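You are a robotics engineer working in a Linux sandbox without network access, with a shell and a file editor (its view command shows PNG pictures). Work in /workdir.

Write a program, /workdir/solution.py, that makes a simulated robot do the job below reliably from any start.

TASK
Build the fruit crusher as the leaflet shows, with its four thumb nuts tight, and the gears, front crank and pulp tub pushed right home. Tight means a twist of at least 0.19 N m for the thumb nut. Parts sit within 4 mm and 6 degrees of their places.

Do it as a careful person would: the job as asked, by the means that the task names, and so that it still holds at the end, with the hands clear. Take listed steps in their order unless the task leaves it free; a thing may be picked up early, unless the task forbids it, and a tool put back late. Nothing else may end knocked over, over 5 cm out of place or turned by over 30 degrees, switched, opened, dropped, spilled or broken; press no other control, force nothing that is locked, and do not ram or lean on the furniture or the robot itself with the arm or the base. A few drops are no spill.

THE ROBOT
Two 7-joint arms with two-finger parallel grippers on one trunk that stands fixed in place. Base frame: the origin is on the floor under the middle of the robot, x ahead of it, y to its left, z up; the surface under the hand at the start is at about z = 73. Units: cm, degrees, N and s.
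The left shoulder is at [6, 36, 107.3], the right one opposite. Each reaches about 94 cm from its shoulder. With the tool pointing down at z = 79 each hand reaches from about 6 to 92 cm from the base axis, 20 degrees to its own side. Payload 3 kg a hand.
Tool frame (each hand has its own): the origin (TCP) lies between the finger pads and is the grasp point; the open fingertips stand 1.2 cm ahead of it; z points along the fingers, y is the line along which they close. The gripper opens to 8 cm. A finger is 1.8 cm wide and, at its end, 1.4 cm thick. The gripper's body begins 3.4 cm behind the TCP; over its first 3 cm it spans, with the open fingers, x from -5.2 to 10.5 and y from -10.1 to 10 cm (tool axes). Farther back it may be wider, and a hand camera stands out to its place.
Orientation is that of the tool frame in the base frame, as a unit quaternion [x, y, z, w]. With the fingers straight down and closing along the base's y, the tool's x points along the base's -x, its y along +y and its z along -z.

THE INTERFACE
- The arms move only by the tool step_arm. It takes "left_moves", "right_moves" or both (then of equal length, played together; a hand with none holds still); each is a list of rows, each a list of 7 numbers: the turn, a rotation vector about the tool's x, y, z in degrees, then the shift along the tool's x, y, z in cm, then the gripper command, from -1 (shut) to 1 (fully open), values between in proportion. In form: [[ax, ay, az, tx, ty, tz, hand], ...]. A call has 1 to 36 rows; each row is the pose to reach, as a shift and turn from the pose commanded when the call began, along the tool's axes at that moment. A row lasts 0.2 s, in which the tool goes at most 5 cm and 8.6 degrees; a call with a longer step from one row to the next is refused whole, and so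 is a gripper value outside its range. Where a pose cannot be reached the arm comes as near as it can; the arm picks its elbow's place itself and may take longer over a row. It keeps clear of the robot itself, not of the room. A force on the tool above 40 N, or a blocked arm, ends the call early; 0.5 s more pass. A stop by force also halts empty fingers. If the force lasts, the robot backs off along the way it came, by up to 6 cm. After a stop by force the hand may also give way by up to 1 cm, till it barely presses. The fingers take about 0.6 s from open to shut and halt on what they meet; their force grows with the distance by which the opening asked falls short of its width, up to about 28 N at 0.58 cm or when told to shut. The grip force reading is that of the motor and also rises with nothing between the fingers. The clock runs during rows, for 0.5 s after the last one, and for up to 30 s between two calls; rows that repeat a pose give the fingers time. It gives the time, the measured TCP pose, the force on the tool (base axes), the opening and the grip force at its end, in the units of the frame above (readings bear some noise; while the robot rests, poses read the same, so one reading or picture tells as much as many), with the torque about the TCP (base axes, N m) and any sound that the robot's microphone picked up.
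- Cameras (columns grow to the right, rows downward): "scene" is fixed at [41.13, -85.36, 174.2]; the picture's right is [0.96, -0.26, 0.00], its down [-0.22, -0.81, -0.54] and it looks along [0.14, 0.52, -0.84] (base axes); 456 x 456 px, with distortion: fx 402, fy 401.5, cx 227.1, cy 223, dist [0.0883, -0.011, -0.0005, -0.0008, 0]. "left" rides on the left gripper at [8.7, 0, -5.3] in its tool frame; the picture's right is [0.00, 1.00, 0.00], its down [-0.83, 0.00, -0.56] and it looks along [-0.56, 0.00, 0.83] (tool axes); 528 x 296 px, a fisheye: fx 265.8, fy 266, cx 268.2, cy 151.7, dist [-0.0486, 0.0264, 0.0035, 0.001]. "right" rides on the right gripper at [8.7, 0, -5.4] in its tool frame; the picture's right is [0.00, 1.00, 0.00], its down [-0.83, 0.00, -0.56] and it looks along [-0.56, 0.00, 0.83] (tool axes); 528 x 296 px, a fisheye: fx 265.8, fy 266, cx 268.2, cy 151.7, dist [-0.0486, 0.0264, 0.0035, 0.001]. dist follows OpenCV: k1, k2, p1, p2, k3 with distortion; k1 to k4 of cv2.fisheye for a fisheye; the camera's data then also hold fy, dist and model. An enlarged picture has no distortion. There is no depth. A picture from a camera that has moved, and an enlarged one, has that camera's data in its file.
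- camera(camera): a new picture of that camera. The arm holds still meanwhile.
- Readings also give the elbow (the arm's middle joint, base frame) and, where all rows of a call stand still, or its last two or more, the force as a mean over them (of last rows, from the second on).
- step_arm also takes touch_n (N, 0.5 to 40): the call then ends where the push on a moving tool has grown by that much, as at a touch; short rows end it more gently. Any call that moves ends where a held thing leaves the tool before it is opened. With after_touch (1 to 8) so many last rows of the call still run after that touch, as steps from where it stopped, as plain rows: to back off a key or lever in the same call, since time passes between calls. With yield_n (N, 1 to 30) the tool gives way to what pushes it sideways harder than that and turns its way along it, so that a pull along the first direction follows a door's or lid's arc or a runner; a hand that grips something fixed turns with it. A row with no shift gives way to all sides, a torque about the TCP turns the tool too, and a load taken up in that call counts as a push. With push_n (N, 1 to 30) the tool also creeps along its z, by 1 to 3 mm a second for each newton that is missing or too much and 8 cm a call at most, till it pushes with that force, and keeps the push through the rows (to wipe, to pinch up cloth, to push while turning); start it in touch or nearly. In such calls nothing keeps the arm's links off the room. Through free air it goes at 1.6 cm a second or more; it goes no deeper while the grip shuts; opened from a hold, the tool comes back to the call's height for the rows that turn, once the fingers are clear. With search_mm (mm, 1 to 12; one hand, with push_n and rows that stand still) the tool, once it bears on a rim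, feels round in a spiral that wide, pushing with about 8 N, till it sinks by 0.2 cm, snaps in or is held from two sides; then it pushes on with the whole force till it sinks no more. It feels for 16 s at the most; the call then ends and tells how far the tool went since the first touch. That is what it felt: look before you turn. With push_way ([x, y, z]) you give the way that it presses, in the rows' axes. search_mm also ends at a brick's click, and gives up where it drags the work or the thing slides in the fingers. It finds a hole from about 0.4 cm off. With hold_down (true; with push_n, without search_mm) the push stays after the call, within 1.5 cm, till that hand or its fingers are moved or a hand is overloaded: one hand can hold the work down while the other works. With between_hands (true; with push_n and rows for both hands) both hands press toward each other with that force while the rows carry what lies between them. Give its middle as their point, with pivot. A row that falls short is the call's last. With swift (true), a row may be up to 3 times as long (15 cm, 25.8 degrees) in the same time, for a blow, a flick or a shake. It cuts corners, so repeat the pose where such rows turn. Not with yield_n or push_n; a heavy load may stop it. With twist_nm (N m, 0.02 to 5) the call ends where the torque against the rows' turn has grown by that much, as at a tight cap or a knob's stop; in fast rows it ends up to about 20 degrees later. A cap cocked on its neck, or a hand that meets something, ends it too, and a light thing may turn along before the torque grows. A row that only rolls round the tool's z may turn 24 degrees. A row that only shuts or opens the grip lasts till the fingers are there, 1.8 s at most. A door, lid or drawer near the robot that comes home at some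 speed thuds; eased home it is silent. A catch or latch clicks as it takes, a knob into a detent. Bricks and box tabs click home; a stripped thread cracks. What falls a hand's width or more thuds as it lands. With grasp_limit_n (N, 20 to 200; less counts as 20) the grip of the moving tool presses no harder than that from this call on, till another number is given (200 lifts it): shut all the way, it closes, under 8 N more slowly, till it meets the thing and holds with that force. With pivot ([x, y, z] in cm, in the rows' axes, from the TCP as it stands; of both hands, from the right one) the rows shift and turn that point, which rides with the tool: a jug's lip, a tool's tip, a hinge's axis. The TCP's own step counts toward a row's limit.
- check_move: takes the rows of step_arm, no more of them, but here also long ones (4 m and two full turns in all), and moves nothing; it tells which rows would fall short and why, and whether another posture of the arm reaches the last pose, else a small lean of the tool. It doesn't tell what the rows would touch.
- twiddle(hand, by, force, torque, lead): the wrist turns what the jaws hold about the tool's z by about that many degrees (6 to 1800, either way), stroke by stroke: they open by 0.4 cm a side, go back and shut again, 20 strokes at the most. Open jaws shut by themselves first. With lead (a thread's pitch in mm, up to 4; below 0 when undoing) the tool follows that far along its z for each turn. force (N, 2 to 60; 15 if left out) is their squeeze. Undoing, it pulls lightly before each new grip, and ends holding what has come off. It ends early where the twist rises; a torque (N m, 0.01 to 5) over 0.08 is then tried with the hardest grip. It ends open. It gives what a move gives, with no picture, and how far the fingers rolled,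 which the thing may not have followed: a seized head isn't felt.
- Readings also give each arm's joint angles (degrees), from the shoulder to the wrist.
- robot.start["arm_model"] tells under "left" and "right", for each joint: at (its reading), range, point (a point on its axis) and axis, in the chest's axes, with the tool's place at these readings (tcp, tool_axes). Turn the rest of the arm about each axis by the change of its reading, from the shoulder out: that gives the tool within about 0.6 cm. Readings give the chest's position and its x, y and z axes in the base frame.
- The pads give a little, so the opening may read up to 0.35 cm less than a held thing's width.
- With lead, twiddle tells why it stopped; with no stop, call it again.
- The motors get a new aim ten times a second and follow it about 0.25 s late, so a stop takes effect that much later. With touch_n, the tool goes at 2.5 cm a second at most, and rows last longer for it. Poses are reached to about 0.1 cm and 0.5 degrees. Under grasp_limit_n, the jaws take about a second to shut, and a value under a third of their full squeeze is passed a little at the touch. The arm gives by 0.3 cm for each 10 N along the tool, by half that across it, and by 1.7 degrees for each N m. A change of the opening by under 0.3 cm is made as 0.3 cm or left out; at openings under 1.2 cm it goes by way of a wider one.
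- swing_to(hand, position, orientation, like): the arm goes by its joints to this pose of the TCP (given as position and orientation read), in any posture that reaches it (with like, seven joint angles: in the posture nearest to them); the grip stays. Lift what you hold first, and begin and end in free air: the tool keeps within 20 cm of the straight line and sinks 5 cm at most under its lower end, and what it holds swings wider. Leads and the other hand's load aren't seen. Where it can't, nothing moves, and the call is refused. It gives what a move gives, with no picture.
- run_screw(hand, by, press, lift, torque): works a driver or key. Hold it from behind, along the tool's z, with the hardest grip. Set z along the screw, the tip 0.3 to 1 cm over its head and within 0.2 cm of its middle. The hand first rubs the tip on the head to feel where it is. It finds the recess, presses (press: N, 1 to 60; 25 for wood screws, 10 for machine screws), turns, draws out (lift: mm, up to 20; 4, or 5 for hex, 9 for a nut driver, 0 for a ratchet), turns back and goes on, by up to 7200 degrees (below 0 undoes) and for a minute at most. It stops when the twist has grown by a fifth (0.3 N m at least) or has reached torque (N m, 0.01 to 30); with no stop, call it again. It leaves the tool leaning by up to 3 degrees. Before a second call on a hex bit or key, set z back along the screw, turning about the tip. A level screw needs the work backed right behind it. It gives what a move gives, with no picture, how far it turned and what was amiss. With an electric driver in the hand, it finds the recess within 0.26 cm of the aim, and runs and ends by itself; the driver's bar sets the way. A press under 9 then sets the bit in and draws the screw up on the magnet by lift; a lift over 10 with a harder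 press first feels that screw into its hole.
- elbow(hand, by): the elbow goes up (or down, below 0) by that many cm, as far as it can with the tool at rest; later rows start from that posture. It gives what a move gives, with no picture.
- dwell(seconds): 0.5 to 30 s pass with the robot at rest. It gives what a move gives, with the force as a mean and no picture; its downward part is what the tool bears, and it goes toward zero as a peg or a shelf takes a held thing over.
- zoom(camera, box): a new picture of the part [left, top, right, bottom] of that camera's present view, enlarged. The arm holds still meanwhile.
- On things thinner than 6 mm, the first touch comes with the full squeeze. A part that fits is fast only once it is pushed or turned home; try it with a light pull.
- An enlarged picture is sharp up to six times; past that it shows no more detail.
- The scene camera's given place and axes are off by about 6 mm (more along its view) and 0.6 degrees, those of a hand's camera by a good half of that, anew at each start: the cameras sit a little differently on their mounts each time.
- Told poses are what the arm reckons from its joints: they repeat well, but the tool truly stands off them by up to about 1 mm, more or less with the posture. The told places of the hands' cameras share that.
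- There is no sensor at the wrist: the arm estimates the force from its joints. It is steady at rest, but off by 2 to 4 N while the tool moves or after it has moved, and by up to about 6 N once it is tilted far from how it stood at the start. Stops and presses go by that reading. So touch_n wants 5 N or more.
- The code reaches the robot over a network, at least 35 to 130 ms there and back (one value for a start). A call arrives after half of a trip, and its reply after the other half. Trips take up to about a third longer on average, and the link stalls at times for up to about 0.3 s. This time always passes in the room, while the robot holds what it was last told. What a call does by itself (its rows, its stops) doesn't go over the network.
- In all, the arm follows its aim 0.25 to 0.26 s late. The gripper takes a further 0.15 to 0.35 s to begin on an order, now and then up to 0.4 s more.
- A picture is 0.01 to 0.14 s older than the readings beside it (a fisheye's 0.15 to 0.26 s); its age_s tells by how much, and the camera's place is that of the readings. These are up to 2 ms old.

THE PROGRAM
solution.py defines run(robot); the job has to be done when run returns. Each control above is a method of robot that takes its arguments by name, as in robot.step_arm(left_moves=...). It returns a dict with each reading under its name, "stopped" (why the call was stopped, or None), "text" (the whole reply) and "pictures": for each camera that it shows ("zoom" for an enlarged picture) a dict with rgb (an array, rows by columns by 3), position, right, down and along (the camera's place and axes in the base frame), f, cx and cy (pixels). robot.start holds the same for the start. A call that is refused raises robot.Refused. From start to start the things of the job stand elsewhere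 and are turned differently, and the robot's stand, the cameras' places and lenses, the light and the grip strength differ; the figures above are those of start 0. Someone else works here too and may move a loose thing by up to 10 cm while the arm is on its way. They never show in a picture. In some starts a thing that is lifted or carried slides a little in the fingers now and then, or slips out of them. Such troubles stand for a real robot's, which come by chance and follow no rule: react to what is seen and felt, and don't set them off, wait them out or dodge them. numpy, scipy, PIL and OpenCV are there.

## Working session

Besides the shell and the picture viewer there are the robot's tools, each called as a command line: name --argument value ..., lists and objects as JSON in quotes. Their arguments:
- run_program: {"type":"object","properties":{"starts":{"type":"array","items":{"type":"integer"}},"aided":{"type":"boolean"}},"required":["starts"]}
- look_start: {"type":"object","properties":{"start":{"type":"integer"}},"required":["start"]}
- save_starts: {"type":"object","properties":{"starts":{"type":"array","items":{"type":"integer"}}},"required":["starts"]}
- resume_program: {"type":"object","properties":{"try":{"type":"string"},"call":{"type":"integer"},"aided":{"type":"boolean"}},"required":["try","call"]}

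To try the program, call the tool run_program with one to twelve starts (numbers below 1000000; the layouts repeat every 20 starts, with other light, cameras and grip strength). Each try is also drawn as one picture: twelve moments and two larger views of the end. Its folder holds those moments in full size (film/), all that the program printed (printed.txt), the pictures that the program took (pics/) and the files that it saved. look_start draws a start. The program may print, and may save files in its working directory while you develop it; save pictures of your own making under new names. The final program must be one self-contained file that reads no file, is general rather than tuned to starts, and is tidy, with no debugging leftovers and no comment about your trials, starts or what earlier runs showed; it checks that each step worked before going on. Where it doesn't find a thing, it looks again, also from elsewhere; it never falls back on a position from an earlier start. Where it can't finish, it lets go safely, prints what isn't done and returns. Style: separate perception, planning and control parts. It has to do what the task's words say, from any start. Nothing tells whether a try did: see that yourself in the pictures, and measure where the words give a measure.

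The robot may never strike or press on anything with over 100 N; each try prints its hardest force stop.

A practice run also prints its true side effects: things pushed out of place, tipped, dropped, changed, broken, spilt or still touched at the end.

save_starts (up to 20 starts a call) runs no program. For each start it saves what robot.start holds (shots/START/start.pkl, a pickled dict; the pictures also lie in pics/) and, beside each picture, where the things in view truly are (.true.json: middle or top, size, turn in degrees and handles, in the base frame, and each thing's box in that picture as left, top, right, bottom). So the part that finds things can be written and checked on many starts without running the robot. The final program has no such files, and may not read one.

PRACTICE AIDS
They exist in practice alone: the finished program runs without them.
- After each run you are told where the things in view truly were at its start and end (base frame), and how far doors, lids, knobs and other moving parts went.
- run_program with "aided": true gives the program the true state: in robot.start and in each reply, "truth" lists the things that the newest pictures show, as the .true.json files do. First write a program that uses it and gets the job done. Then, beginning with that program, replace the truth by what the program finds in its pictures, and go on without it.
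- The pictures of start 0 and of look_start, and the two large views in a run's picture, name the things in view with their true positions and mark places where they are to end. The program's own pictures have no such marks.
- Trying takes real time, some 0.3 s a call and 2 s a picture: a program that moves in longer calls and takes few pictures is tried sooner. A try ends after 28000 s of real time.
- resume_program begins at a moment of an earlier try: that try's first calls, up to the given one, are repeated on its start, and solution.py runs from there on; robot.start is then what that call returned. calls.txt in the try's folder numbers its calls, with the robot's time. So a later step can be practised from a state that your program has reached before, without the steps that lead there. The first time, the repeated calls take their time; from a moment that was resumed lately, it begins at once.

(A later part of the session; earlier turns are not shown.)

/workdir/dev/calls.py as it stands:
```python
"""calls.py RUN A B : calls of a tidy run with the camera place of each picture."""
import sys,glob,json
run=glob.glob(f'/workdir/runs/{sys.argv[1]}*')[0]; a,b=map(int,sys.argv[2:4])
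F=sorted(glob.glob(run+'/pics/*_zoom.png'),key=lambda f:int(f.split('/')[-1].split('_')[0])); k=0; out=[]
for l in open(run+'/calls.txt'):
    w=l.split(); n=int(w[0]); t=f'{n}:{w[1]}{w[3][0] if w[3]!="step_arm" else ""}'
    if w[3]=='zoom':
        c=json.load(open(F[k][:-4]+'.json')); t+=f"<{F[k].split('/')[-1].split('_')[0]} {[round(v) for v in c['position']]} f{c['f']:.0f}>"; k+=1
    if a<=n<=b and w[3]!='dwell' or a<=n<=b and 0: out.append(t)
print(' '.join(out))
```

run_program --starts '[343,345,346,347,349,350,352,355,357,358]'

```text
start 343: the program ran to its end; ended at 1996 s after 668 calls; force stops 0; side effects: none; picture: runs/073_start343/film.png
truly, at the start (base frame, cm): bearing block middle [59.2, 22.9, 74.3], turned 67.0 degrees; bearing block middle [36.6, 13.3, 74.3], turned -50.0 degrees; bearing block middle [77.5, 17.6, 74.3], turned 11.0 degrees; bearing block middle [59.5, 2.5, 74.3], turned -143.0 degrees; fluted roller middle [56.1, -39.7, 76.6], turned 1.0 degrees; gear middle [42.6, -43.2, 77.1], turned -15.0 degrees; keeper bar middle [39.9, -4.4, 73.5], turned -17.0 degrees; fluted roller middle [64.5, -39.6, 76.6], turned -179.0 degrees; gear middle [41.2, -48.4, 77.1], turned -15.0 degrees; keeper bar middle [44.1, -24.0, 73.5], turned -108.0 degrees; crank middle [42.5, -33.9, 74.1], turned 8.0 degrees; hopper middle [75.2, 34.6, 76.9], turned 13.0 degrees; pulp tub middle [64.4, 10.9, 75.5], turned -87.0 degrees; thumb nut middle [52.2, 29.4, 74.6], turned 1.0 degrees; thumb nut middle [43.4, 26.7, 74.6], turned -14.0 degrees; thumb nut middle [48.2, 17.7, 74.6], turned -114.0 degrees
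truly, at the end (base frame, cm): bearing block middle [62.6, -4.4, 84.2], turned 90.0 degrees; bearing block middle [57.4, -4.4, 84.2], turned -90.0 degrees; bearing block middle [62.6, -15.6, 84.2], turned 90.0 degrees; bearing block middle [57.4, -15.6, 84.2], turned -90.0 degrees; fluted roller middle [57.4, -11.6, 84.5], turned 180.0 degrees; gear middle [62.6, -17.6, 84.5], turned 0.0 degrees; keeper bar middle [60.1, -4.5, 86.0], turned -90.0 degrees; fluted roller middle [62.6, -11.6, 84.5], turned 0.0 degrees; gear middle [57.4, -17.6, 84.6], turned 180.0 degrees; keeper bar middle [60.0, -15.6, 86.0], turned -90.0 degrees; crank middle [57.2, -22.2, 81.1], turned -179.0 degrees; hopper middle [60.0, -10.1, 91.4], turned 90.0 degrees; pulp tub middle [58.4, -9.9, 77.1], turned -90.0 degrees; thumb nut middle [68.5, -4.4, 88.1], turned -17.0 degrees; thumb nut middle [51.5, -4.4, 88.1], turned -31.0 degrees; thumb nut middle [68.5, -15.6, 88.1], turned 128.0 degrees
front left bearing block: the jaws missed the block
The fruit crusher is built.

start 345: the program ran to its end; ended at 1994 s after 698 calls; force stops 0; side effects: none; picture: runs/073_start345/film.png
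truly, at the start (base frame, cm): bearing block middle [56.1, 17.1, 74.3], turned -124.0 degrees; bearing block middle [46.8, 22.7, 74.3], turned 125.0 degrees; bearing block middle [40.3, -16.4, 74.3], turned 150.0 degrees; bearing block middle [43.2, 7.4, 74.3], turned 9.0 degrees; fluted roller middle [55.4, -51.7, 76.6], turned 13.0 degrees; gear middle [37.0, -51.0, 77.1], turned -6.0 degrees; keeper bar middle [34.3, -16.2, 73.5], turned -6.0 degrees; fluted roller middle [63.5, -49.9, 76.6], turned -167.0 degrees; gear middle [36.5, -56.4, 77.1], turned -6.0 degrees; keeper bar middle [50.4, -30.6, 73.5], turned -96.0 degrees; crank middle [41.1, -40.8, 74.1], turned 10.0 degrees; hopper middle [63.4, 33.3, 76.9], turned -79.0 degrees; pulp tub middle [61.3, 2.4, 75.5], turned -91.0 degrees; thumb nut middle [43.5, 15.8, 74.6], turned -78.0 degrees; thumb nut middle [39.7, 21.2, 74.6], turned 17.0 degrees; thumb nut middle [38.6, 15.3, 74.6], turned -92.0 degrees
truly, at the end (base frame, cm): bearing block middle [57.6, -20.6, 84.2], turned 90.0 degrees; bearing block middle [57.6, -9.4, 84.2], turned 90.0 degrees; bearing block middle [52.4, -20.6, 84.2], turned 90.0 degrees; bearing block middle [52.4, -9.4, 84.2], turned 90.0 degrees; fluted roller middle [52.4, -16.6, 84.5], turned 180.0 degrees; gear middle [57.6, -22.6, 84.5], turned 0.0 degrees; keeper bar middle [55.0, -9.4, 86.0], turned 90.0 degrees; fluted roller middle [57.6, -16.6, 84.5], turned 0.0 degrees; gear middle [52.4, -22.6, 84.5], turned 180.0 degrees; keeper bar middle [55.0, -20.6, 86.0], turned -90.0 degrees; crank middle [52.5, -27.2, 81.0], turned 0.0 degrees; hopper middle [55.0, -15.1, 91.4], turned -90.0 degrees; pulp tub middle [53.4, -15.1, 77.1], turned -90.0 degrees; thumb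 nut middle [63.5, -9.4, 88.1], turned -77.0 degrees; thumb nut middle [46.5, -20.6, 88.1], turned -51.0 degrees; thumb nut middle [46.5, -9.4, 88.1], turned -104.0 degrees
rear left thumb nut: the jaws missed the nut
The fruit crusher is built.

start 346: the program ran to its end; ended at 2344 s after 784 calls; force stops 0; side effects: none; picture: runs/073_start346/film.png
truly, at the start (base frame, cm): bearing block middle [58.7, 13.2, 74.3], turned 118.0 degrees; bearing block middle [56.9, -0.2, 74.3], turned -1.0 degrees; bearing block middle [54.2, 6.5, 74.3], turned 158.0 degrees; bearing block middle [52.6, 34.9, 74.3], turned -97.0 degrees; fluted roller middle [63.3, -45.4, 76.6], turned 2.0 degrees; gear middle [52.7, -53.3, 77.1], turned 5.0 degrees; keeper bar middle [42.1, -19.0, 73.5], turned 2.0 degrees; fluted roller middle [71.7, -45.2, 76.6], turned -178.0 degrees; gear middle [53.2, -58.7, 77.1], turned 5.0 degrees; keeper bar middle [47.4, -16.3, 73.5], turned -4.0 degrees; crank middle [50.6, -33.7, 74.1], turned 9.0 degrees; hopper middle [78.9, 26.2, 76.9], turned -167.0 degrees; pulp tub middle [73.3, 6.8, 75.5], turned -176.0 degrees; thumb nut middle [59.4, 20.5, 74.6], turned 10.0 degrees; thumb nut middle [46.7, 23.4, 74.6], turned -65.0 degrees; thumb nut middle [48.8, 11.0, 74.6], turned -63.0 degrees
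truly, at the end (base frame, cm): bearing block middle [62.4, -20.6, 84.2], turned 90.0 degrees; bearing block middle [67.6, -20.6, 84.2], turned -90.0 degrees; bearing block middle [62.4, -9.4, 84.2], turned 90.0 degrees; bearing block middle [67.6, -9.4, 84.2], turned -90.0 degrees; fluted roller middle [62.4, -16.6, 84.5], turned 180.0 degrees; gear middle [67.6, -22.6, 84.5], turned 0.0 degrees; keeper bar middle [65.1, -9.4, 86.0], turned 90.0 degrees; fluted roller middle [67.5, -16.6, 84.5], turned 0.0 degrees; gear middle [62.3, -22.6, 84.5], turned 180.0 degrees; keeper bar middle [65.1, -20.6, 86.0], turned -90.0 degrees; crank middle [62.4, -27.2, 81.0], turned 5.0 degrees; hopper middle [65.0, -15.1, 91.4], turned 90.0 degrees; pulp tub middle [63.4, -15.0, 77.1], turned -90.0 degrees; thumb nut middle [56.5, -9.4, 88.1], turned -16.0 degrees; thumb nut middle [73.5, -9.4, 88.1], turned -81.0 degrees; thumb nut middle [73.5, -20.6, 88.1], turned -55.0 degrees
front left bearing block: the part slipped out of the fingers
front right bearing block: the part slipped out of the fingers
hopper: the part slipped out of the fingers
The fruit crusher is built.

start 347: the program ran to its end; ended at 2422 s after 749 calls; force stops 0; side effects: none; picture: runs/073_start347/film.png
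truly, at the start (base frame, cm): bearing block middle [46.4, 28.6, 74.3], turned 60.0 degrees; bearing block middle [35.9, 35.9, 74.3], turned 144.0 degrees; bearing block middle [34.2, -3.1, 74.3], turned -7.0 degrees; bearing block middle [67.7, 7.8, 74.3], turned 34.0 degrees; fluted roller middle [49.5, -44.2, 76.6], turned 5.0 degrees; gear middle [37.6, -44.7, 77.1], turned 8.0 degrees; keeper bar middle [27.7, -11.4, 73.5], turned 16.0 degrees; fluted roller middle [57.8, -43.6, 76.6], turned -175.0 degrees; gear middle [38.3, -50.1, 77.1], turned 8.0 degrees; keeper bar middle [54.3, -26.4, 73.5], turned -101.0 degrees; crank middle [35.6, -30.7, 74.1], turned -3.0 degrees; hopper middle [67.3, 29.6, 76.9], turned 157.0 degrees; pulp tub middle [47.3, 10.1, 75.5], turned -112.0 degrees; thumb nut middle [42.3, 37.5, 74.6], turned -79.0 degrees; thumb nut middle [36.2, 22.9, 74.6], turned -84.0 degrees; thumb nut middle [31.4, 21.9, 74.6], turned 78.0 degrees
truly, at the end (base frame, cm): bearing block middle [52.6, -4.4, 84.2], turned 90.0 degrees; bearing block middle [47.4, -15.6, 84.2], turned 89.0 degrees; bearing block middle [52.6, -15.6, 84.2], turned -90.0 degrees; bearing block middle [47.4, -4.4, 84.2], turned 90.0 degrees; fluted roller middle [47.4, -11.6, 84.5], turned 179.0 degrees; gear middle [52.6, -17.6, 84.5], turned 0.0 degrees; keeper bar middle [50.1, -4.4, 86.0], turned 90.0 degrees; fluted roller middle [52.5, -11.6, 84.5], turned 0.0 degrees; gear middle [47.3, -17.6, 84.6], turned 180.0 degrees; keeper bar middle [50.1, -15.6, 86.0], turned -90.0 degrees; crank middle [47.2, -22.3, 81.1], turned -159.0 degrees; hopper middle [50.1, -10.1, 91.4], turned 90.0 degrees; pulp tub middle [48.4, -10.0, 77.1], turned -90.0 degrees; thumb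 nut middle [58.5, -4.4, 88.1], turned -100.0 degrees; thumb nut middle [41.5, -4.4, 88.1], turned -107.0 degrees; thumb nut middle [58.5, -15.6, 88.1], turned 55.0 degrees
rear left bearing block: the part slipped out of the fingers
rear left bearing block: the part slipped out of the fingers
The fruit crusher is built.

start 349: the program ran to its end; ended at 1942 s after 642 calls; force stops 1, the hardest at 40 N; side effects: none; picture: runs/073_start349/film.png
truly, at the start (base frame, cm): bearing block middle [51.3, 19.3, 74.3], turned -52.0 degrees; bearing block middle [47.3, 45.9, 74.3], turned 57.0 degrees; bearing block middle [32.6, 40.2, 74.3], turned -47.0 degrees; bearing block middle [33.6, -12.9, 74.3], turned -15.0 degrees; fluted roller middle [54.9, -35.1, 76.6], turned -14.0 degrees; gear middle [36.9, -41.8, 77.1], turned -10.0 degrees; keeper bar middle [31.3, 1.7, 73.5], turned -6.0 degrees; fluted roller middle [63.0, -37.1, 76.6], turned 166.0 degrees; gear middle [36.0, -47.1, 77.1], turned -10.0 degrees; keeper bar middle [50.5, -18.9, 73.5], turned 72.0 degrees; crank middle [38.7, -30.8, 74.1], turned 4.0 degrees; hopper middle [62.5, 37.9, 76.9], turned 41.0 degrees; pulp tub middle [67.5, 16.9, 75.5], turned -90.0 degrees; thumb nut middle [38.3, 39.1, 74.6], turned -91.0 degrees; thumb nut middle [41.1, 15.7, 74.6], turned 169.0 degrees; thumb nut middle [47.3, 12.1, 74.6], turned -99.0 degrees
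truly, at the end (base frame, cm): bearing block middle [57.6, -10.6, 84.2], turned -90.0 degrees; bearing block middle [57.6, 0.6, 84.2], turned 90.0 degrees; bearing block middle [52.4, 0.6, 84.2], turned -90.0 degrees; bearing block middle [52.4, -10.6, 84.2], turned -90.0 degrees; fluted roller middle [57.6, -6.6, 84.5], turned 0.0 degrees; gear middle [57.5, -12.6, 84.5], turned 0.0 degrees; keeper bar middle [55.0, 0.7, 86.0], turned -90.0 degrees; fluted roller middle [52.4, -6.6, 84.5], turned 180.0 degrees; gear middle [52.4, -12.6, 84.5], turned -180.0 degrees; keeper bar middle [55.0, -10.6, 86.0], turned 90.0 degrees; crank middle [52.4, -17.2, 81.1], turned -64.0 degrees; hopper middle [54.9, -5.1, 91.4], turned 90.0 degrees; pulp tub middle [53.4, -5.1, 77.1], turned -90.0 degrees; thumb nut middle [63.5, 0.6, 88.1], turned -101.0 degrees; thumb nut middle [63.5, -10.6, 88.1], turned -93.0 degrees; thumb nut middle [46.5, -10.6, 88.1], turned -114.0 degrees
The fruit crusher is built.

start 350: the program ran to its end; ended at 2122 s after 653 calls; force stops 0; side effects: none; picture: runs/073_start350/film.png
truly, at the start (base frame, cm): bearing block middle [45.8, 46.9, 74.3], turned 55.0 degrees; bearing block middle [51.2, 28.9, 74.3], turned 49.0 degrees; bearing block middle [44.4, 31.7, 74.3], turned -9.0 degrees; bearing block middle [38.2, 11.0, 74.3], turned 81.0 degrees; fluted roller middle [52.5, -34.7, 76.6], turned 8.0 degrees; gear middle [37.3, -40.6, 77.1], turned -2.0 degrees; keeper bar middle [34.4, -11.6, 73.5], turned -1.0 degrees; fluted roller middle [60.8, -33.5, 76.6], turned -172.0 degrees; gear middle [37.2, -46.0, 77.1], turned -2.0 degrees; keeper bar middle [40.5, -7.8, 73.5], turned -166.0 degrees;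 crank middle [40.4, -28.6, 74.1], turned -17.0 degrees; hopper middle [67.7, 35.2, 76.9], turned -120.0 degrees; pulp tub middle [53.5, 17.6, 75.5], turned -96.0 degrees; thumb nut middle [32.7, 37.2, 74.6], turned -94.0 degrees; thumb nut middle [38.4, 29.0, 74.6], turned -21.0 degrees; thumb nut middle [41.4, 23.8, 74.6], turned -146.0 degrees
truly, at the end (base frame, cm): bearing block middle [57.6, 0.6, 84.2], turned 90.0 degrees; bearing block middle [57.6, -10.6, 84.2], turned 90.0 degrees; bearing block middle [52.4, 0.6, 84.2], turned -90.0 degrees; bearing block middle [52.4, -10.6, 84.2], turned 90.0 degrees; fluted roller middle [52.4, -6.6, 84.5], turned 180.0 degrees; gear middle [57.6, -12.6, 84.5], turned 0.0 degrees; keeper bar middle [55.0, 0.6, 86.0], turned -90.0 degrees; fluted roller middle [57.6, -6.6, 84.5], turned 0.0 degrees; gear middle [52.4, -12.6, 84.5], turned 180.0 degrees; keeper bar middle [55.0, -10.7, 86.0], turned 90.0 degrees; crank middle [52.3, -17.2, 81.0], turned -120.0 degrees; hopper middle [54.9, -5.0, 91.4], turned -90.0 degrees; pulp tub middle [53.4, -5.0, 77.1], turned -90.0 degrees; thumb nut middle [63.5, 0.6, 88.1], turned -101.0 degrees; thumb nut middle [46.5, 0.6, 88.1], turned -42.0 degrees; thumb nut middle [63.5, -10.6, 88.1], turned 88.0 degrees
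right keeper bar: something is in the hand's way
right keeper bar: something is in the hand's way
The fruit crusher is built.

start 352: the program ran to its end; ended at 2035 s after 659 calls; force stops 0; side effects: none; picture: runs/073_start352/film.png
truly, at the start (base frame, cm): bearing block middle [33.9, 26.7, 74.3], turned 3.0 degrees; bearing block middle [40.6, 38.3, 74.3], turned 12.0 degrees; bearing block middle [63.7, 2.9, 74.3], turned 171.0 degrees; bearing block middle [62.2, -9.2, 74.3], turned 88.0 degrees; fluted roller middle [42.8, -37.8, 76.6], turned 5.0 degrees; gear middle [30.0, -42.5, 77.1], turned 19.0 degrees; keeper bar middle [47.1, -21.1, 73.5], turned -93.0 degrees; fluted roller middle [51.2, -37.0, 76.6], turned -175.0 degrees; gear middle [31.7, -47.6, 77.1], turned 19.0 degrees; keeper bar middle [26.6, -3.5, 73.5], turned 7.0 degrees; crank middle [30.0, -24.8, 74.1], turned -15.0 degrees; hopper middle [54.7, 36.3, 76.9], turned -122.0 degrees; pulp tub middle [41.7, 14.4, 75.5], turned -66.0 degrees; thumb nut middle [34.7, 38.5, 74.6], turned -106.0 degrees; thumb nut middle [27.1, 27.8, 74.6], turned -147.0 degrees; thumb nut middle [26.5, 19.5, 74.6], turned -69.0 degrees
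truly, at the end (base frame, cm): bearing block middle [47.6, 0.6, 84.2], turned 90.0 degrees; bearing block middle [42.4, -10.6, 84.2], turned 90.0 degrees; bearing block middle [42.4, 0.6, 84.2], turned 89.0 degrees; bearing block middle [47.6, -10.6, 84.2], turned 90.0 degrees; fluted roller middle [42.4, -6.6, 84.5], turned 179.0 degrees; gear middle [42.3, -12.6, 84.5], turned 179.0 degrees; keeper bar middle [45.0, -10.6, 86.0], turned -90.0 degrees; fluted roller middle [47.6, -6.6, 84.5], turned 0.0 degrees; keeper bar middle [45.0, 0.6, 86.0], turned 90.0 degrees; crank middle [42.2, -17.2, 81.0], turned -160.0 degrees; hopper middle [45.0, -5.0, 91.4], turned -90.0 degrees; pulp tub middle [43.4, -5.2, 77.1], turned -90.0 degrees; thumb nut middle [53.5, 0.6, 88.1], turned -104.0 degrees; thumb nut middle [36.5, 0.6, 88.1], turned -172.0 degrees; thumb nut middle [53.5, -10.6, 88.1], turned -139.0 degrees; thumb nut middle [36.5, -10.6, 88.1], turned 124.0 degrees
The fruit crusher is built.

start 355: the program ran to its end; ended at 2025 s after 702 calls; force stops 0; side effects: none; picture: runs/073_start355/film.png
truly, at the start (base frame, cm): bearing block middle [53.4, 28.0, 74.3], turned -130.0 degrees; bearing block middle [48.9, 13.8, 74.3], turned -127.0 degrees; bearing block middle [48.0, -5.5, 74.3], turned 23.0 degrees; bearing block middle [40.0, 25.6, 74.3], turned 113.0 degrees; fluted roller middle [58.6, -51.8, 76.6], turned -13.0 degrees; gear middle [47.2, -55.2, 77.1], turned -20.0 degrees; keeper bar middle [39.1, -19.8, 73.5], turned 9.0 degrees; fluted roller middle [66.7, -53.8, 76.6], turned 167.0 degrees; gear middle [45.3, -60.3, 77.1], turned -20.0 degrees; keeper bar middle [57.0, -32.9, 73.5], turned -82.0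 degrees; crank middle [45.0, -43.0, 74.1], turned -3.0 degrees; hopper middle [69.8, 20.7, 76.9], turned -154.0 degrees; pulp tub middle [65.0, -0.2, 75.5], turned -63.0 degrees; thumb nut middle [52.8, 21.6, 74.6], turned -87.0 degrees; thumb nut middle [51.4, 2.1, 74.6], turned -70.0 degrees; thumb nut middle [39.7, 9.1, 74.6], turned -29.0 degrees
truly, at the end (base frame, cm): bearing block middle [62.5, -14.4, 84.2], turned -90.0 degrees; bearing block middle [62.6, -25.6, 84.2], turned -90.0 degrees; bearing block middle [57.4, -25.6, 84.2], turned 90.0 degrees; bearing block middle [57.4, -14.4, 84.2], turned 90.0 degrees; fluted roller middle [62.5, -21.6, 84.5], turned 0.0 degrees; gear middle [62.5, -27.6, 84.5], turned 0.0 degrees; keeper bar middle [60.1, -14.5, 86.0], turned 90.0 degrees; fluted roller middle [57.4, -21.6, 84.5], turned 180.0 degrees; gear middle [57.3, -27.6, 84.5], turned 180.0 degrees; keeper bar middle [60.0, -25.7, 86.0], turned -90.0 degrees; crank middle [57.3, -32.3, 81.1], turned -58.0 degrees; hopper middle [60.0, -20.1, 91.4], turned -90.0 degrees; pulp tub middle [58.4, -20.3, 77.1], turned -90.0 degrees; thumb nut middle [68.5, -14.4, 88.1], turned -92.0 degrees; thumb nut middle [51.5, -25.6, 88.1], turned -24.0 degrees; thumb nut middle [51.5, -14.4, 88.1], turned -45.0 degrees
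rear right thumb nut: the jaws missed the nut
The fruit crusher is built.

start 357: the program ran to its end; ended at 2880 s after 1211 calls; force stops 0; side effects: none; picture: runs/073_start357/film.png
truly, at the start (base frame, cm): bearing block middle [65.4, 14.9, 74.3], turned 103.0 degrees; bearing block middle [76.0, 13.7, 74.3], turned -37.0 degrees; bearing block middle [61.7, -14.3, 74.3], turned -71.0 degrees; bearing block middle [69.5, 26.8, 74.3], turned -63.0 degrees; fluted roller middle [76.4, -47.6, 76.6], turned 13.0 degrees; gear middle [62.4, -52.0, 77.1], turned -7.0 degrees; keeper bar middle [79.8, -29.5, 73.5], turned -90.0 degrees; fluted roller middle [84.6, -45.8, 76.6], turned -168.0 degrees; gear middle [61.7, -57.3, 77.1], turned -7.0 degrees; keeper bar middle [55.5, -12.0, 73.5], turned 10.0 degrees; crank middle [62.4, -38.3, 74.1], turned -37.0 degrees; hopper middle [90.2, 21.7, 76.9], turned -61.0 degrees; pulp tub middle [71.0, 3.2, 75.5], turned -103.0 degrees; thumb nut middle [59.7, 22.6, 74.6], turned -92.0 degrees; thumb nut middle [55.2, 17.2, 74.6], turned -89.0 degrees; thumb nut middle [68.3, 21.1, 74.6], turned -120.0 degrees
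truly, at the end (base frame, cm): bearing block middle [77.6, -9.4, 84.2], turned 90.0 degrees; bearing block middle [77.6, -20.6, 84.2], turned -90.0 degrees; bearing block middle [72.4, -20.7, 84.2], turned -90.0 degrees; bearing block middle [72.4, -9.4, 84.2], turned -90.0 degrees; fluted roller middle [77.6, -16.6, 84.5], turned 0.0 degrees; gear middle [77.6, -22.6, 84.5], turned 0.0 degrees; keeper bar middle [75.0, -20.6, 86.0], turned -90.0 degrees; fluted roller middle [72.5, -16.9, 84.5], turned 0.0 degrees; gear middle [72.5, -23.0, 84.5], turned 0.0 degrees; keeper bar middle [75.0, -9.4, 86.0], turned -90.0 degrees; crank middle [62.5, -38.5, 74.1], turned -39.0 degrees; hopper middle [90.2, 21.7, 76.9], turned -61.0 degrees; pulp tub middle [71.0, 3.2, 75.5], turned -103.0 degrees; thumb nut middle [83.5, -9.4, 88.1], turned -99.0 degrees; thumb nut middle [83.5, -20.6, 88.1], turned -175.0 degrees; thumb nut middle [66.5, -9.4, 88.1], turned -138.0 degrees
crank: the crank won't go in
crank: the crank won't go in
crank: the crank won't go in
crank: the crank won't go in
crank: the crank won't go in
crank: the crank won't go in
Not done: crank, crank straight down, hopper, pulp tub

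start 358: the program ran to its end; ended at 2447 s after 857 calls; force stops 0; side effects: none; picture: runs/073_start358/film.png
truly, at the start (base frame, cm): bearing block middle [28.3, 25.8, 74.3], turned 114.0 degrees; bearing block middle [23.3, 20.0, 74.3], turned -57.0 degrees; bearing block middle [41.3, 20.3, 74.3], turned -174.0 degrees; bearing block middle [60.1, -13.1, 74.3], turned -67.0 degrees; fluted roller middle [45.0, -51.4, 76.6], turned -18.0 degrees; gear middle [25.7, -59.2, 77.1], turned 1.0 degrees; keeper bar middle [24.3, -22.6, 73.5], turned 5.0 degrees; fluted roller middle [52.9, -54.0, 76.6], turned 162.0 degrees; gear middle [25.8, -64.6, 77.1], turned 1.0 degrees; keeper bar middle [29.8, -26.3, 73.5], turned -1.0 degrees; crank middle [31.4, -46.4, 74.1], turned -13.0 degrees; hopper middle [54.5, 18.8, 76.9], turned -13.0 degrees; pulp tub middle [48.9, -3.0, 75.5], turned -72.0 degrees; thumb nut middle [34.4, 13.0, 74.6], turned -64.0 degrees; thumb nut middle [25.8, 9.5, 74.6], turned -88.0 degrees; thumb nut middle [32.7, -9.2, 74.6], turned -85.0 degrees
truly, at the end (base frame, cm): bearing block middle [42.4, -30.6, 84.2], turned 90.0 degrees; bearing block middle [47.6, -19.4, 84.2], turned -90.0 degrees; bearing block middle [47.6, -30.6, 84.2], turned -90.0 degrees; bearing block middle [42.4, -19.4, 84.2], turned -90.0 degrees; fluted roller middle [47.5, -26.6, 84.5], turned 0.0 degrees; gear middle [42.4, -32.6, 84.5], turned 179.0 degrees; keeper bar middle [45.1, -19.4, 86.0], turned 90.0 degrees; fluted roller middle [42.4, -26.6, 84.5], turned 180.0 degrees; gear middle [47.5, -32.6, 84.5], turned 0.0 degrees; keeper bar middle [45.0, -30.6, 86.0], turned -90.0 degrees; crank middle [42.2, -37.2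, 81.0], turned 176.0 degrees; hopper middle [45.0, -25.0, 91.4], turned -90.0 degrees; pulp tub middle [43.4, -25.0, 77.1], turned -90.0 degrees; thumb nut middle [53.5, -19.4, 88.1], turned -69.0 degrees; thumb nut middle [36.5, -19.4, 88.1], turned 130.0 degrees; thumb nut middle [36.5, -30.6, 88.1], turned -160.0 degrees
rear left bearing block: the part slipped out of the fingers
rear right bearing block: the part slipped out of the fingers
left keeper bar: the part slipped out of the fingers
crank: the crank is not where it was
crank: the part slipped out of the fingers
The fruit crusher is built.
```

```bash
cd /workdir && cmp solution.py dev/final_8.py && echo same; grep -n "def shaft_roll" -A100 solution.py; grep -n "def ease_in" -A80 solution.py
```

```text
same
2476:    def shaft_roll(self, end):
2477-        """Measures how far the square of a shaft is turned about y."""
2478-        self.use(self.right)
2479-        view = self.look(apply(self.scene.frame, [end * SHAFT_X, -9.5, SHAFT_Z]), 19, 4, 60, -5)
2480-        if view:
2481-            place = self.scene.frame @ on_shaft(end, 0, MESH / 2)
2482-            others = self.scene.bodies(self.scene.fitted_at("roller", on_shaft(end)))
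2483-            pose, rating = search([view], SHAFT, place, [0.1, 0.1, 0.1, 0.1, 20, 0.1], others, place)
2484-            if rating > SURE:
2485-                return wrap(to_twist(inverse(place) @ pose)[4], 90) + MESH / 2
2486-        raise Setback("the shaft's square can't be made out")
2487-
2488-    def turn_shaft(self, end, wanted, tolerance):
2489-        """Brings a shaft near a roll by pinching its square. Returns the roll that it has."""
2490-        for _ in range(3):
2491-            roll = self.shaft_roll(end)
2492-            if abs(roll - wanted) < tolerance:
2493-                return roll
2494-            paths = [[shift(z=5) @ tool, tool] for yaw, lean in ((90, -18), (270, 18))
2495-                     for tool in [on_shaft(end, -9.9, wanted) @ hold((0, 0, 0), yaw, lean)]]
2496-            self.pinch(self.planner.stroke(self.scene.fitted_at("roller", on_shaft(end)), paths, 2))
2497-            tolerance += 2
2498-        raise Setback("the shaft won't stay as it is turned")
2499-
2500-    def read_bore(self, gear):
2501-        """Finds how a gear's square hole is turned, which its twelve teeth don't tell."""
2502-        self.use_near(gear.middle)
2503-        for tool in face_views(self.arm, self.obstacles(), gear)[:4]:
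2504-            self.travel(tool)
2505-            view = self.arm.picture(gear.middle, 4.5)
2506-            if not self.locate(gear, view):
2507-                break
2508-            others = self.scene.bodies(gear)
2509-            poses = [gear.pose @ turn(Y, roll) for roll in (0, 30, 60)]
2510-            ratings = [fit([view], BORE, pose, [0.04] * 3 + [0.1, 1, 0.1], others, pose)[1]
2511-                       for pose in poses]
2512-            if max(ratings) > np.median(ratings) + 0.2:
2513-                gear.pose, gear.bore_known = poses[np.argmax(ratings)], True
2514-                return
2515-        raise Setback("the gear's hole can't be made out")
2516-
2517-    def fit_gear(self, end):
2518-        home, slack = on_shaft(end, SHOULDER_Y - 0.695), [0.05, 0.3, 0.05, 0.5, 4, 0.5]
2519-        gear = self.scene.fitted_at("gear", home)
2520-        if gear is None:
2521-            mate = self.scene.fitted_at("gear", on_shaft(-end, SHOULDER_Y))
2522-            roll = self.turn_shaft(end, MESH - self.shaft_roll(-end) if mate else MESH / 2, 5)
2523-            entry = on_shaft(end, SHAFT_END_Y - 0.695, roll)
2524-            self.fetch("gear", [shift(y=-0.9) @ entry, shift(y=1.75) @ entry])
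2525-            self.ease_in(entry, Y, 0.9, 1.75, [end * SHAFT_X, -9, SHAFT_Z], 6)
2526-            gear = self.leave_on_frame(shift(y=1.75) @ entry, 0.5)
2527-            self.inspect(gear, slack)
2528-        self.press_home(gear, home[:3, 3], -0.695 * Y, Y, AT_SHAFT_END, 1.8, slack)
2529-
2530-    def fit_crank(self):
2531-        home, slack = on_shaft(-1, SHOULDER_Y - 1.39), [0.05, 0.3, 0.05, 0.5, 30, 0.5]
2532-        crank = self.scene.fitted_at("crank", home)
2533-        if crank is None:
2534-            self.seek()
2535-            flip = 180 * (self.scene.loose("crank")[0].pose[2, 2] < 0)
2536-            entry = on_shaft(-1, SHAFT_END_Y, self.turn_shaft(-1, MESH / 2, 9) + flip)
2537-            self.fetch("crank", [shift(y=-1.1) @ entry, shift(y=1.7) @ entry])
2538-            self.ease_in(entry, Y, 1.1, 1.85, apply(entry, [2, -0.6, 0]), 8, PRESS_FORCE)
2539-            crank = self.leave_on_frame(on_shaft(-1, SHAFT_END_Y + 1.5, 80))
2540-            self.inspect(crank, slack)
2541-        self.press_home(crank, home[:3, 3], -2.9 * Y, Y, AT_SHAFT_END, 0, slack)
2542-
2543-    def hang_crank(self):
2544-        """Leads the crank's handle between the jaws until it hangs straight down."""
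2545-        crank, aim = self.scene.fitted_at("crank", on_shaft(-1)), 90
2546-        for tolerance in (2, 2, 2.5, 3, 4):
2547-            if crank is None:
2548-                break
2549-            roll = to_twist(inverse(self.scene.frame) @ crank.pose)[4]
2550-            if abs(roll - 90) < tolerance:
2551-                return
2552-            aim += np.clip(90 - roll, -5, 5)
2553-            handles = [apply(on_shaft(-1, SHOULDER_Y - 1.39, angle), [7, -6.2, 0])
2554-                       for angle in np.linspace(roll, aim, 4)]
2555-            paths = [[hold(point + lift * Z, yaw, lean) for point in (handles[0] + 4 * Z, *handles)]
2556-                     for lift in (0, 0.55) for yaw, lean in ((90, -20), (270, 35), (270, 45))]
2557-            self.arm.creep(self.begin(self.planner.stroke(crank, paths, 3.4))[1:], 1.5)
2558-            self.arm.set_jaws(2.2)
2559-            self.arm.set_jaws(3.4)
2560-            crank.pose = crank.pose @ turn(Y, 90 - roll)
2561-            self.withdraw()
2562-            self.inspect(crank, [0.05, 0.1, 0.05, 0.5, 6, 0.5])
2563-        raise Setback("the crank doesn't hang straight down")
2564-
2565-    # ---- Hopper and tub ----
2566-
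2567-    def fit_hopper(self):
2568-        seat = shift(z=SEAT_TOP)
2569-        hopper = self.scene.fitted_at("hopper", seat)
2570-        if hopper is None:
2571-            self.fetch("hopper", [shift(z=3.5) @ seat, seat])
2572-            self.ease_in(shift(z=RIM_TOP), -Z, 1.3, 0.85, [0, 0, SEAT_TOP + 3], 14)
2573-            hopper = self.leave_on_frame(seat)
2574-        self.confirm(hopper, seat, [0.15, 0.15, 0.2, 1.5, 1.5, 1])
2575-
2576-    def fit_tub(self):
2237:    def ease_in(self, entry, way, run_up, depth, focus, radius, force=9):
2238-        """Slides the load `depth` past the place where it begins to engage, feeling round a snag."""
2239-        def along(distance, aside=np.zeros(3)):
2240-            return shift(*distance * way + aside) @ entry
2241-
2242-        across = np.eye(3)[way == 0]
2243-        for reach in (0, 0.12, 0.22):
2244-            self.line_up(along(-run_up), focus, radius)
2245-            for aside in ring(reach, 0, 6 if reach else 1, 150 * reach)[:, :2] @ across:
2246-                self.slide(along(-0.3, aside), speed=1.2)
2247-                if self.slide(along(0.55, aside), speed=0.5) @ way > -0.25:
2248-                    rest = self.slide(along(depth, aside / 2), speed=11 / force, touch=force)
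2249-                    if rest @ way > -0.2 - force / 60:
2250-                        return
2251-                self.slide(along(-0.3, aside), speed=1.5, touch=25)
2252-            self.slide(along(-run_up), speed=1.5, touch=25)
2253-        raise Setback(f"the {self.load.kind} won't go in")
2254-
2255-    def begin(self, stroke):
2256-        """Brings the empty hand down to the start of a stroke. Returns the stroke's other poses."""
2257-        if stroke is None:
2258-            raise Setback("the hand can't get at the part")
2259-        self.use(stroke.arm)
2260-        self.arm.jaws = stroke.opening
2261-        above, *poses = (self.scene.frame @ pose for pose in stroke.path)
2262-        self.travel(above)
2263-        self.arm.close_in(poses[0])
2264-        return poses
2265-
2266-    def pinch(self, stroke):
2267-        """Shuts the jaws on a thing at the start of a stroke, and opens them at its end."""
2268-        onward = self.begin(stroke)[1:]
2269-        self.arm.set_jaws(0)
2270-        if onward:
2271-            self.arm.creep(onward, 2.0, 14)
2272-        self.arm.set_jaws(stroke.opening)
2273-        self.withdraw()
2274-
2275-    def shove(self, stroke, force=0):
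2276-        """Pushes along a stroke; with a force, on past its end until that force is met.
2277-
2278-        Returns how far short of the end it stopped, and whether a force stopped it.
2279-        """
2280-        start, end = self.begin(stroke)
2281-        arm, way = self.arm, unit((end - start)[:3, 3])
2282-        if force:
2283-            arm.creep([shift(*-0.3 * way) @ end], 1.5, 8)
2284-            met = not arm.creep([shift(*1.8 * way) @ end], 0.45, force)
2285-        else:
2286-            met = not arm.creep([end], 1.5, 15)
2287-        short = (end - arm.tool)[:3, 3] @ way
2288-        arm.play([shift(*-back * way) @ arm.tool for back in (0.4, 0.8)])
2289-        self.withdraw()
2290-        return short, met
2291-
2292-    def recover(self):
2293-        """Gets the hand empty and clear after a setback."""
2294-        arm, load = self.arm, self.load
2295-        arm.read(self.robot.dwell(seconds=1))
2296-        if load:
2297-            arm.set_jaws(0)
2298-        if load and arm.opening < max(0.05, self.grip.width - 0.9):
2299-            load.pose, self.load = arm.tool @ self.grasp, None
2300-            self.lose(load)
2301-        if self.obstacles().clearance(self.movers(arm.tool)) < 2:
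2302-            arm.creep([shift(z=4) @ arm.tool], 2.5, 25)
2303-        if self.load:
2304-            grip = self.grip._replace(pose=inverse(self.grasp))
2305-            try:
2306-                self.set_down(self.planner.put_away(load, arm, grip, self.origin))
2307-            except Setback:
2308-                if not (self.load and arm.stopped):
2309-                    raise
2310-                self.lose(self.let_go())
2311-
2312-
2313-# ======================================================================================
2314-# The job
2315-# ======================================================================================
2316-
2317-ATTEMPTS, SEARCHES = 6, 2
```

View /workdir/runs/073_start357/film.png

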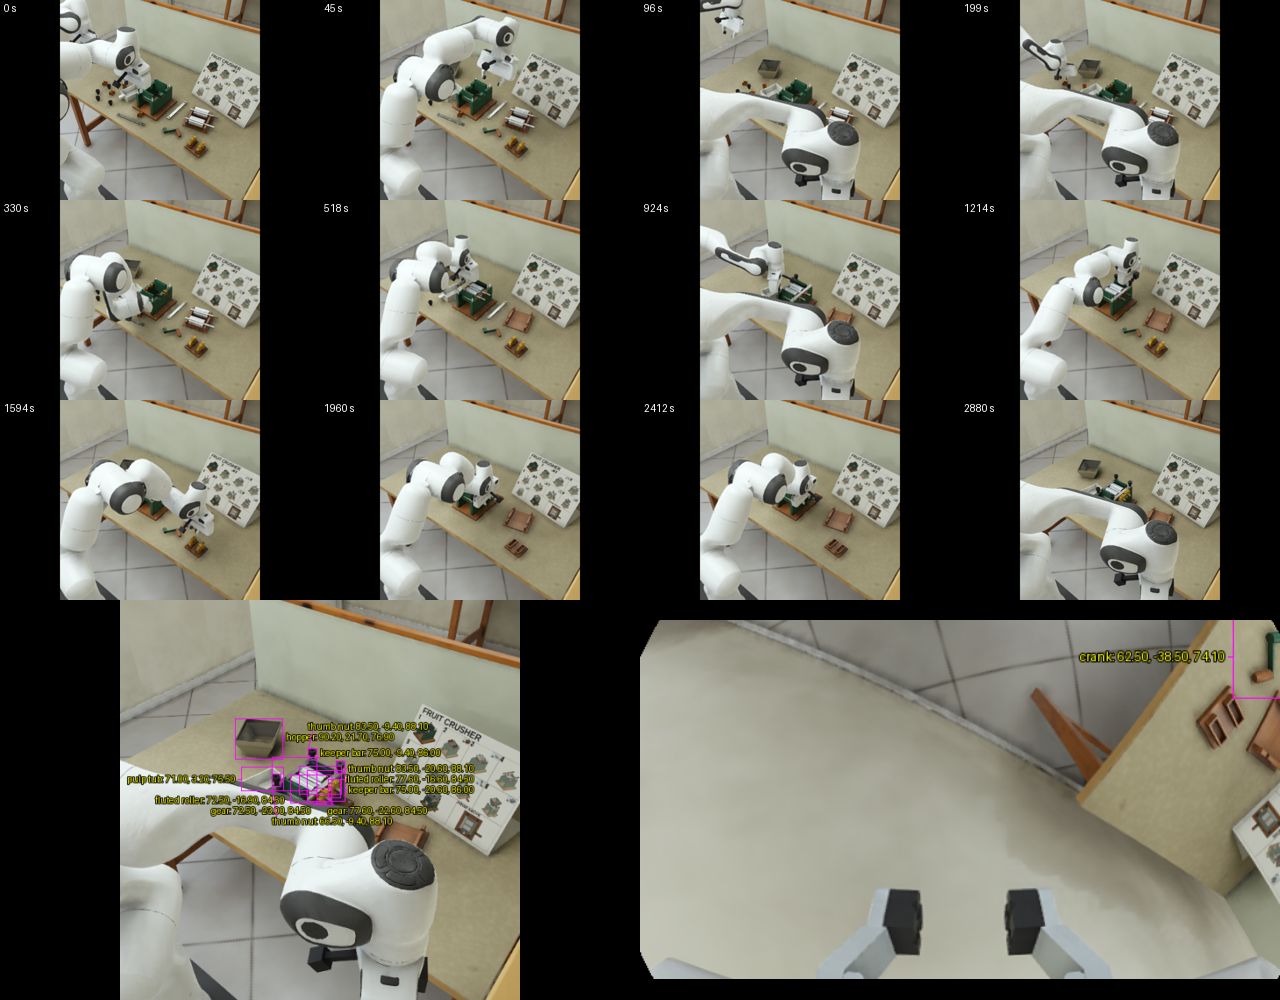

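```bash
cd /workdir && python3 dev/calls.py 073_start357 520 760 | fold -w 220; cat dev/tile.py | head -20; cat dev/gearshots.py
```

```text
520:1701.5 521:1706.8 522:1707.7 523:1708.7 524:1710.9 526:1712.1z<583 [72, -40, 91] f787> 527:1714.9 529:1716.2z<586 [66, -35, 99] f1250> 530:1718.5 532:1719.7z<589 [56, -41, 87] f470> 533:1721.3 534:1723.9 535:1725.1 5
36:1727.1 538:1728.3z<595 [56, -41, 85] f302> 539:1731.7 540:1733.8 542:1735.0z<599 [72, -36, 92] f372> 543:1737.0 545:1738.3z<602 [71, -36, 90] f331> 546:1740.0 547:1742.4 548:1746.8 549:1747.7 550:1749.2 551:1750.0 552
:1752.0 554:1753.3z<611 [71, -37, 91] f333> 555:1754.8 557:1756.0z<614 [72, -36, 90] f332> 558:1758.0 559:1760.3 560:1764.8 561:1765.6 562:1767.2 563:1768.0 564:1769.5 565:1771.9 566:1776.3 567:1777.1 568:1778.7 569:1779
.5 570:1781.0 571:1781.8 572:1785.8 573:1786.6 574:1788.3 575:1789.1 576:1791.5 577:1796.0 578:1796.8 579:1798.5 580:1799.3 581:1801.5 582:1805.9 583:1806.7 584:1808.3 585:1809.1 586:1810.7 587:1811.9 588:1816.1 589:1816
.9 590:1819.2 591:1820.5 593:1821.7z<651 [72, -36, 90] f331> 594:1824.3 595:1826.7 596:1831.3 597:1832.2 598:1833.8 599:1834.7 600:1836.2 601:1837.2 602:1841.2 603:1842.0 604:1843.6 605:1844.6 606:1847.0 607:1851.6 608:1
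852.4 609:1854.0 610:1854.8 611:1856.5 612:1857.7 613:1861.8 614:1862.6 615:1864.2 616:1865.0 617:1866.2 618:1868.6 619:1869.4 620:1870.4 621:1871.2 622:1873.6 623:1874.4 624:1875.4 625:1876.6 627:1879.0 628:1881.2 629:1
884.1 630:1889.9 631:1893.2 632:1894.4 633:1896.6 635:1897.8z<694 [56, -41, 87] f470> 636:1900.1 638:1901.3z<697 [66, -35, 99] f1259> 639:1903.6 641:1904.8z<700 [56, -41, 87] f463> 642:1906.4 643:1909.0 644:1910.2 645:19
12.2 647:1913.5z<706 [56, -41, 85] f302> 648:1916.8 649:1919.0 651:1920.2z<710 [72, -36, 92] f373> 652:1922.1 654:1923.3z<713 [72, -36, 90] f330> 655:1925.2 656:1927.7 657:1932.3 658:1933.1 659:1934.7 660:1935.5 661:1937
.3 663:1938.5z<722 [72, -36, 90] f323> 664:1940.4 665:1942.8 666:1947.4 667:1948.2 668:1949.8 669:1950.6 670:1952.1 671:1953.1 672:1957.2 673:1958.0 674:1959.6 675:1960.4 676:1962.6 677:1967.2 678:1968.0 679:1969.6 680:1
970.4 681:1971.9 682:1972.9 683:1977.2 684:1978.0 685:1979.5 686:1980.3 687:1981.6 688:1983.8 689:1988.3 690:1989.2 691:1990.8 692:1991.6 693:1993.2 694:1994.2 695:1998.2 696:1999.0 697:2000.6 698:2001.4 699:2003.2 701:2
004.4z<761 [72, -36, 90] f328> 702:2006.3 703:2008.9 704:2013.5 705:2014.3 706:2015.9 707:2016.7 708:2018.3 709:2019.5 710:2023.5 711:2024.3 712:2025.7 713:2026.5 714:2028.1 715:2029.3 716:2033.7 717:2034.6 718:2036.2 71
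9:2037.0 720:2038.2 721:2040.6 722:2045.2 723:2046.0 724:2047.6 725:2048.5 726:2050.0 727:2051.2 728:2055.0 729:2055.8 730:2057.4 731:2058.2 732:2059.4 733:2061.4 734:2066.1 735:2066.9 736:2068.5 737:2069.3 738:2071.3 74
0:2073.7 741:2075.9 742:2078.7 743:2084.8 744:2087.9 745:2089.2 746:2091.4 748:2092.6z<809 [56, -41, 87] f467> 749:2094.9 751:2096.1z<812 [66, -35, 99] f1256> 752:2098.3 754:2099.6z<815 [56, -41, 87] f462> 755:2101.1 756
:2103.7 757:2104.9 758:2106.9 760:2108.2z<821 [56, -41, 85] f302>
import sys,cv2,numpy as np
# tile.py out cols scale files...
out,cols,sc=sys.argv[1],int(sys.argv[2]),float(sys.argv[3])
ims=[cv2.imread(f) for f in sys.argv[4:]]
ims=[cv2.resize(i,None,fx=sc,fy=sc,interpolation=cv2.INTER_CUBIC if sc>1 else cv2.INTER_AREA) for i in ims]
h=max(i.shape[0] for i in ims);w=max(i.shape[1] for i in ims)
R=(len(ims)+cols-1)//cols
M=np.zeros((R*h,cols*w,3),np.uint8)
for k,i in enumerate(ims):
    cv2.putText(i,sys.argv[4+k].split('/')[-1][:-4],(3,12),0,0.4,(0,0,255),1)
    M[k//cols*h:k//cols*h+i.shape[0],k%cols*w:k%cols*w+i.shape[1]]=i
cv2.imwrite(out,M)
"""Tiles, for each run given, the last close view toward the shaft ends and the very last view."""
import sys,glob,json,numpy as np,cv2
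FR=[(60,-20),(60,-15),(45,-10),(60,-10),(60,-15),(55,-15),(65,-15),(50,-10),(55,-5),(55,-5),(55,-5),(60,-5),(45,-5),(60,-25),(55,-10),(60,-20),(60,-5),(75,-15),(45,-25),(65,-25)]
ims=[]
for run in sys.argv[1:]:
    k=int(run.split('start')[1])%20; target=np.array([FR[k][0],FR[k][1]-7.6,84.5])
    F=sorted(glob.glob(f'runs/{run}/pics/*_zoom.png'),key=lambda f:int(f.split('/')[-1].split('_')[0]))
    def ok(f):
        c=json.load(open(f[:-4]+'.json')); d=target-np.array(c['position']); z=d@np.array(c['along'])
        u,v=(c['f']*(d@np.array(c[a]))/z for a in ('right','down'))
        return d[1]>6 and abs(u)<170 and abs(v)<200 and np.linalg.norm(d)<26
    f=[f for f in F if ok(f)][-1]; im=cv2.resize(cv2.imread(f),(330,330),interpolation=cv2.INTER_AREA)
    cv2.putText(im,run[-3:]+' '+f.split('/')[-1][:3]+'/'+F[-1].split('/')[-1][:3],(4,18),0,0.6,(0,0,255),2); ims.append(im)
while len(ims)%4: ims.append(np.zeros_like(ims[0]))
cv2.imwrite('view/a.png',np.vstack([np.hstack(ims[i:i+4]) for i in range(0,len(ims),4)]))
```

```bash
cd /workdir && P=runs/073_start357/pics; python3 dev/tile.py view/a.png 3 0.85 $P/583_zoom.png $P/586_zoom.png $P/602_zoom.png $P/611_zoom.png $P/651_zoom.png $P/697_zoom.png; grep -nE "SHAFT_END_Y|SHOULDER_Y|^MESH|SHAFT_X" solution.py | head; grep -n "^def on_shaft" -A5 solution.py; sed -n 245,291p solution.py; grep -n "def press_home" -A32 solution.py
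```

```text
206:WALL_Y, SHAFT_X, SHAFT_Z, STUD_X = 5.6, 2.6, 11.55, 8.5
207:BODY_Y, SHOULDER_Y, SHAFT_END_Y = 4.25, -7.0, -10.4
254:    end = np.vstack([square(0.455, SHOULDER_Y), square(0.455, SHAFT_END_Y + 0.12),
255:                     square(0.335, SHAFT_END_Y)])
256:    return [apply(ALONG_Y, lathe((0.65, SHOULDER_Y), (0.65, far_end), sides=24)), apply(ALONG_Y, end)]
2320:MESH = -15  # The gears mesh where the rolls of the two shafts add up to this.
2325:    return shift(end * SHAFT_X, y, SHAFT_Z) @ turn(Y, roll)
2397:        seat = shift(end * SHAFT_X, side * WALL_Y, NOTCH_FLOOR + 1.3)
2409:            return (shift(end * SHAFT_X, BODY_Y + 0.55, WALL_TOP + 0.05) @ turn(X, -tilt)
2479:        view = self.look(apply(self.scene.frame, [end * SHAFT_X, -9.5, SHAFT_Z]), 19, 4, 60, -5)
2324:def on_shaft(end, y=0.0, roll=0.0):
2325-    return shift(end * SHAFT_X, y, SHAFT_Z) @ turn(Y, roll)
2326-
2327-
2328-class Builder(Handler):
2329-    """The leaflet's steps. Places are given in the frame's axes.
def roller_shape():
    wave = ((2.478, 0.03), (2.465, 0.086), (2.436, 0.149), (2.36, 0.248), (2.07, 0.53))
    ridge = np.vstack([box((x,), half, BODY_Y) for x, half in wave])
    solids = [lathe((2.18, -BODY_Y), (2.18, BODY_Y), sides=36)]
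    solids += [apply(turn(Z, 30 * k), ridge) for k in range(12)]
    return Shape([apply(ALONG_Y, solid) for solid in solids] + shaft_solids(7.0), step=0.25)


def shaft_solids(far_end):
    end = np.vstack([square(0.455, SHOULDER_Y), square(0.455, SHAFT_END_Y + 0.12),
                     square(0.335, SHAFT_END_Y)])
    return [apply(ALONG_Y, lathe((0.65, SHOULDER_Y), (0.65, far_end), sides=24)), apply(ALONG_Y, end)]


def bar_shape():
    holes = [(ring(0.5, face * 0.49, 20) + [end * STUD_X, 0, 0], face * Z)
             for end in SIGNS for face in SIGNS]
    return Shape([box(9.7, 0.84, 0.49)], holes, step=0.2)


def nut_shape():
    return Shape([lathe((0.785, -1.6), (0.785, 0.2)), lathe((1.32, 0.2), (1.32, 1.6))],
                 [(ring(0.45, face * 1.6, 20), face * Z) for face in SIGNS], step=0.15)


def gear_shape():
    tooth = np.vstack([box((1.97, 2.52), 0.285, 0.55), box((2.95,), 0.115, 0.55),
                       box((1.97, 2.95), 0.02, 0.695)])
    solids = [lathe((2.07, -0.695), (2.07, 0.695), sides=36)]
    solids += [apply(turn(Z, 30 * k), tooth) for k in range(12)]
    return Shape([apply(ALONG_Y, solid) for solid in solids], step=0.17)


def bore_shape():
    """The two mouths of a gear's square hole."""
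    mouths = [(apply(ALONG_Y, square(0.595, face * 0.695)), face * Y) for face in SIGNS]
    return Shape([box(0.03, 0.03, 0.03)], mouths, step=0.06)


def crank_shape():
    """The origin is the socket's mouth; the arm lies along x."""
    handle = lathe((0.79, -2.9), (1.07, -3.38), (1.07, -7.42), (0.79, -7.9), sides=24)
    return Shape([apply(ALONG_Y, lathe((1.095, -2.9), (1.095, 0))),
                  box((0, 7.78), (-2.9, -2.35), 0.65), apply(ALONG_Y, handle) + [7, 0, 0]],
                 [(apply(ALONG_Y, square(0.595, 0)), Y)], step=0.15)


2385:    def press_home(self, thing, home, face, way, attitudes, opening, slack, rearing=0):
2386-        """Pushes a part with the fingertips on its `face` until it stops, and checks where that is."""
2387-        rest = home - (inverse(self.scene.frame) @ thing.pose)[:3, 3]
2388-        paths = pushes(home + face, way, max(rest @ way, 0) + 0.7, attitudes, rearing)
2389-        short, stopped = self.shove(self.planner.stroke(thing, paths, opening), PRESS_FORCE)
2390-        thing.pose = shift(*self.scene.frame[:3, :3] @ (rest - max(short, 0) * way)) @ thing.pose
2391-        if not (self.inspect(thing, slack, lambda at: (home - at[:3, 3]) @ way < 0.2) and stopped):
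2392-            raise Setback(f"the {thing.kind} is not right home")
2393-
2394-    # ---- Blocks, rollers and bars ----
2395-
2396-    def fit_block(self, end, side):
2397-        seat = shift(end * SHAFT_X, side * WALL_Y, NOTCH_FLOOR + 1.3)
2398-        block = self.scene.fitted_at("block", seat)
2399-        if block is None:
2400-            self.fetch("block", [shift(z=4.5) @ seat, seat])
2401-            self.ease_in(shift(z=2.6) @ seat, -Z, 0.8, 2.7, seat[:3, 3] + 2 * Z, 5)
2402-            block = self.leave_on_frame(seat)
2403-        self.confirm(block, seat, [0.1, 0.1, 0.1, 1, 1, 1])
2404-
2405-    def fit_roller(self, end):
2406-        """The roller only just fits between the blocks. So its far end is rested on the far
2407-        block, and its near end is swung down, dipped in and drawn to the near block."""
2408-        def resting(tilt):
2409-            return (shift(end * SHAFT_X, BODY_Y + 0.55, WALL_TOP + 0.05) @ turn(X, -tilt)
2410-                    @ shift(0, -BODY_Y, 2.28))
2411-
2412-        seat = on_shaft(end, 0, MESH / 2)
2413-        roller = self.scene.fitted_at("roller", seat)
2414-        if roller is None:
2415-            hang = next((tilt for tilt in range(HANG, 30, -8)
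2416-                         if self.planner.reaches("roller", shift(z=6) @ resting(tilt + 5), seat)), 30)
2417-            self.fetch("roller", [shift(z=4) @ resting(hang), resting(hang / 2), resting(-5), seat])
```

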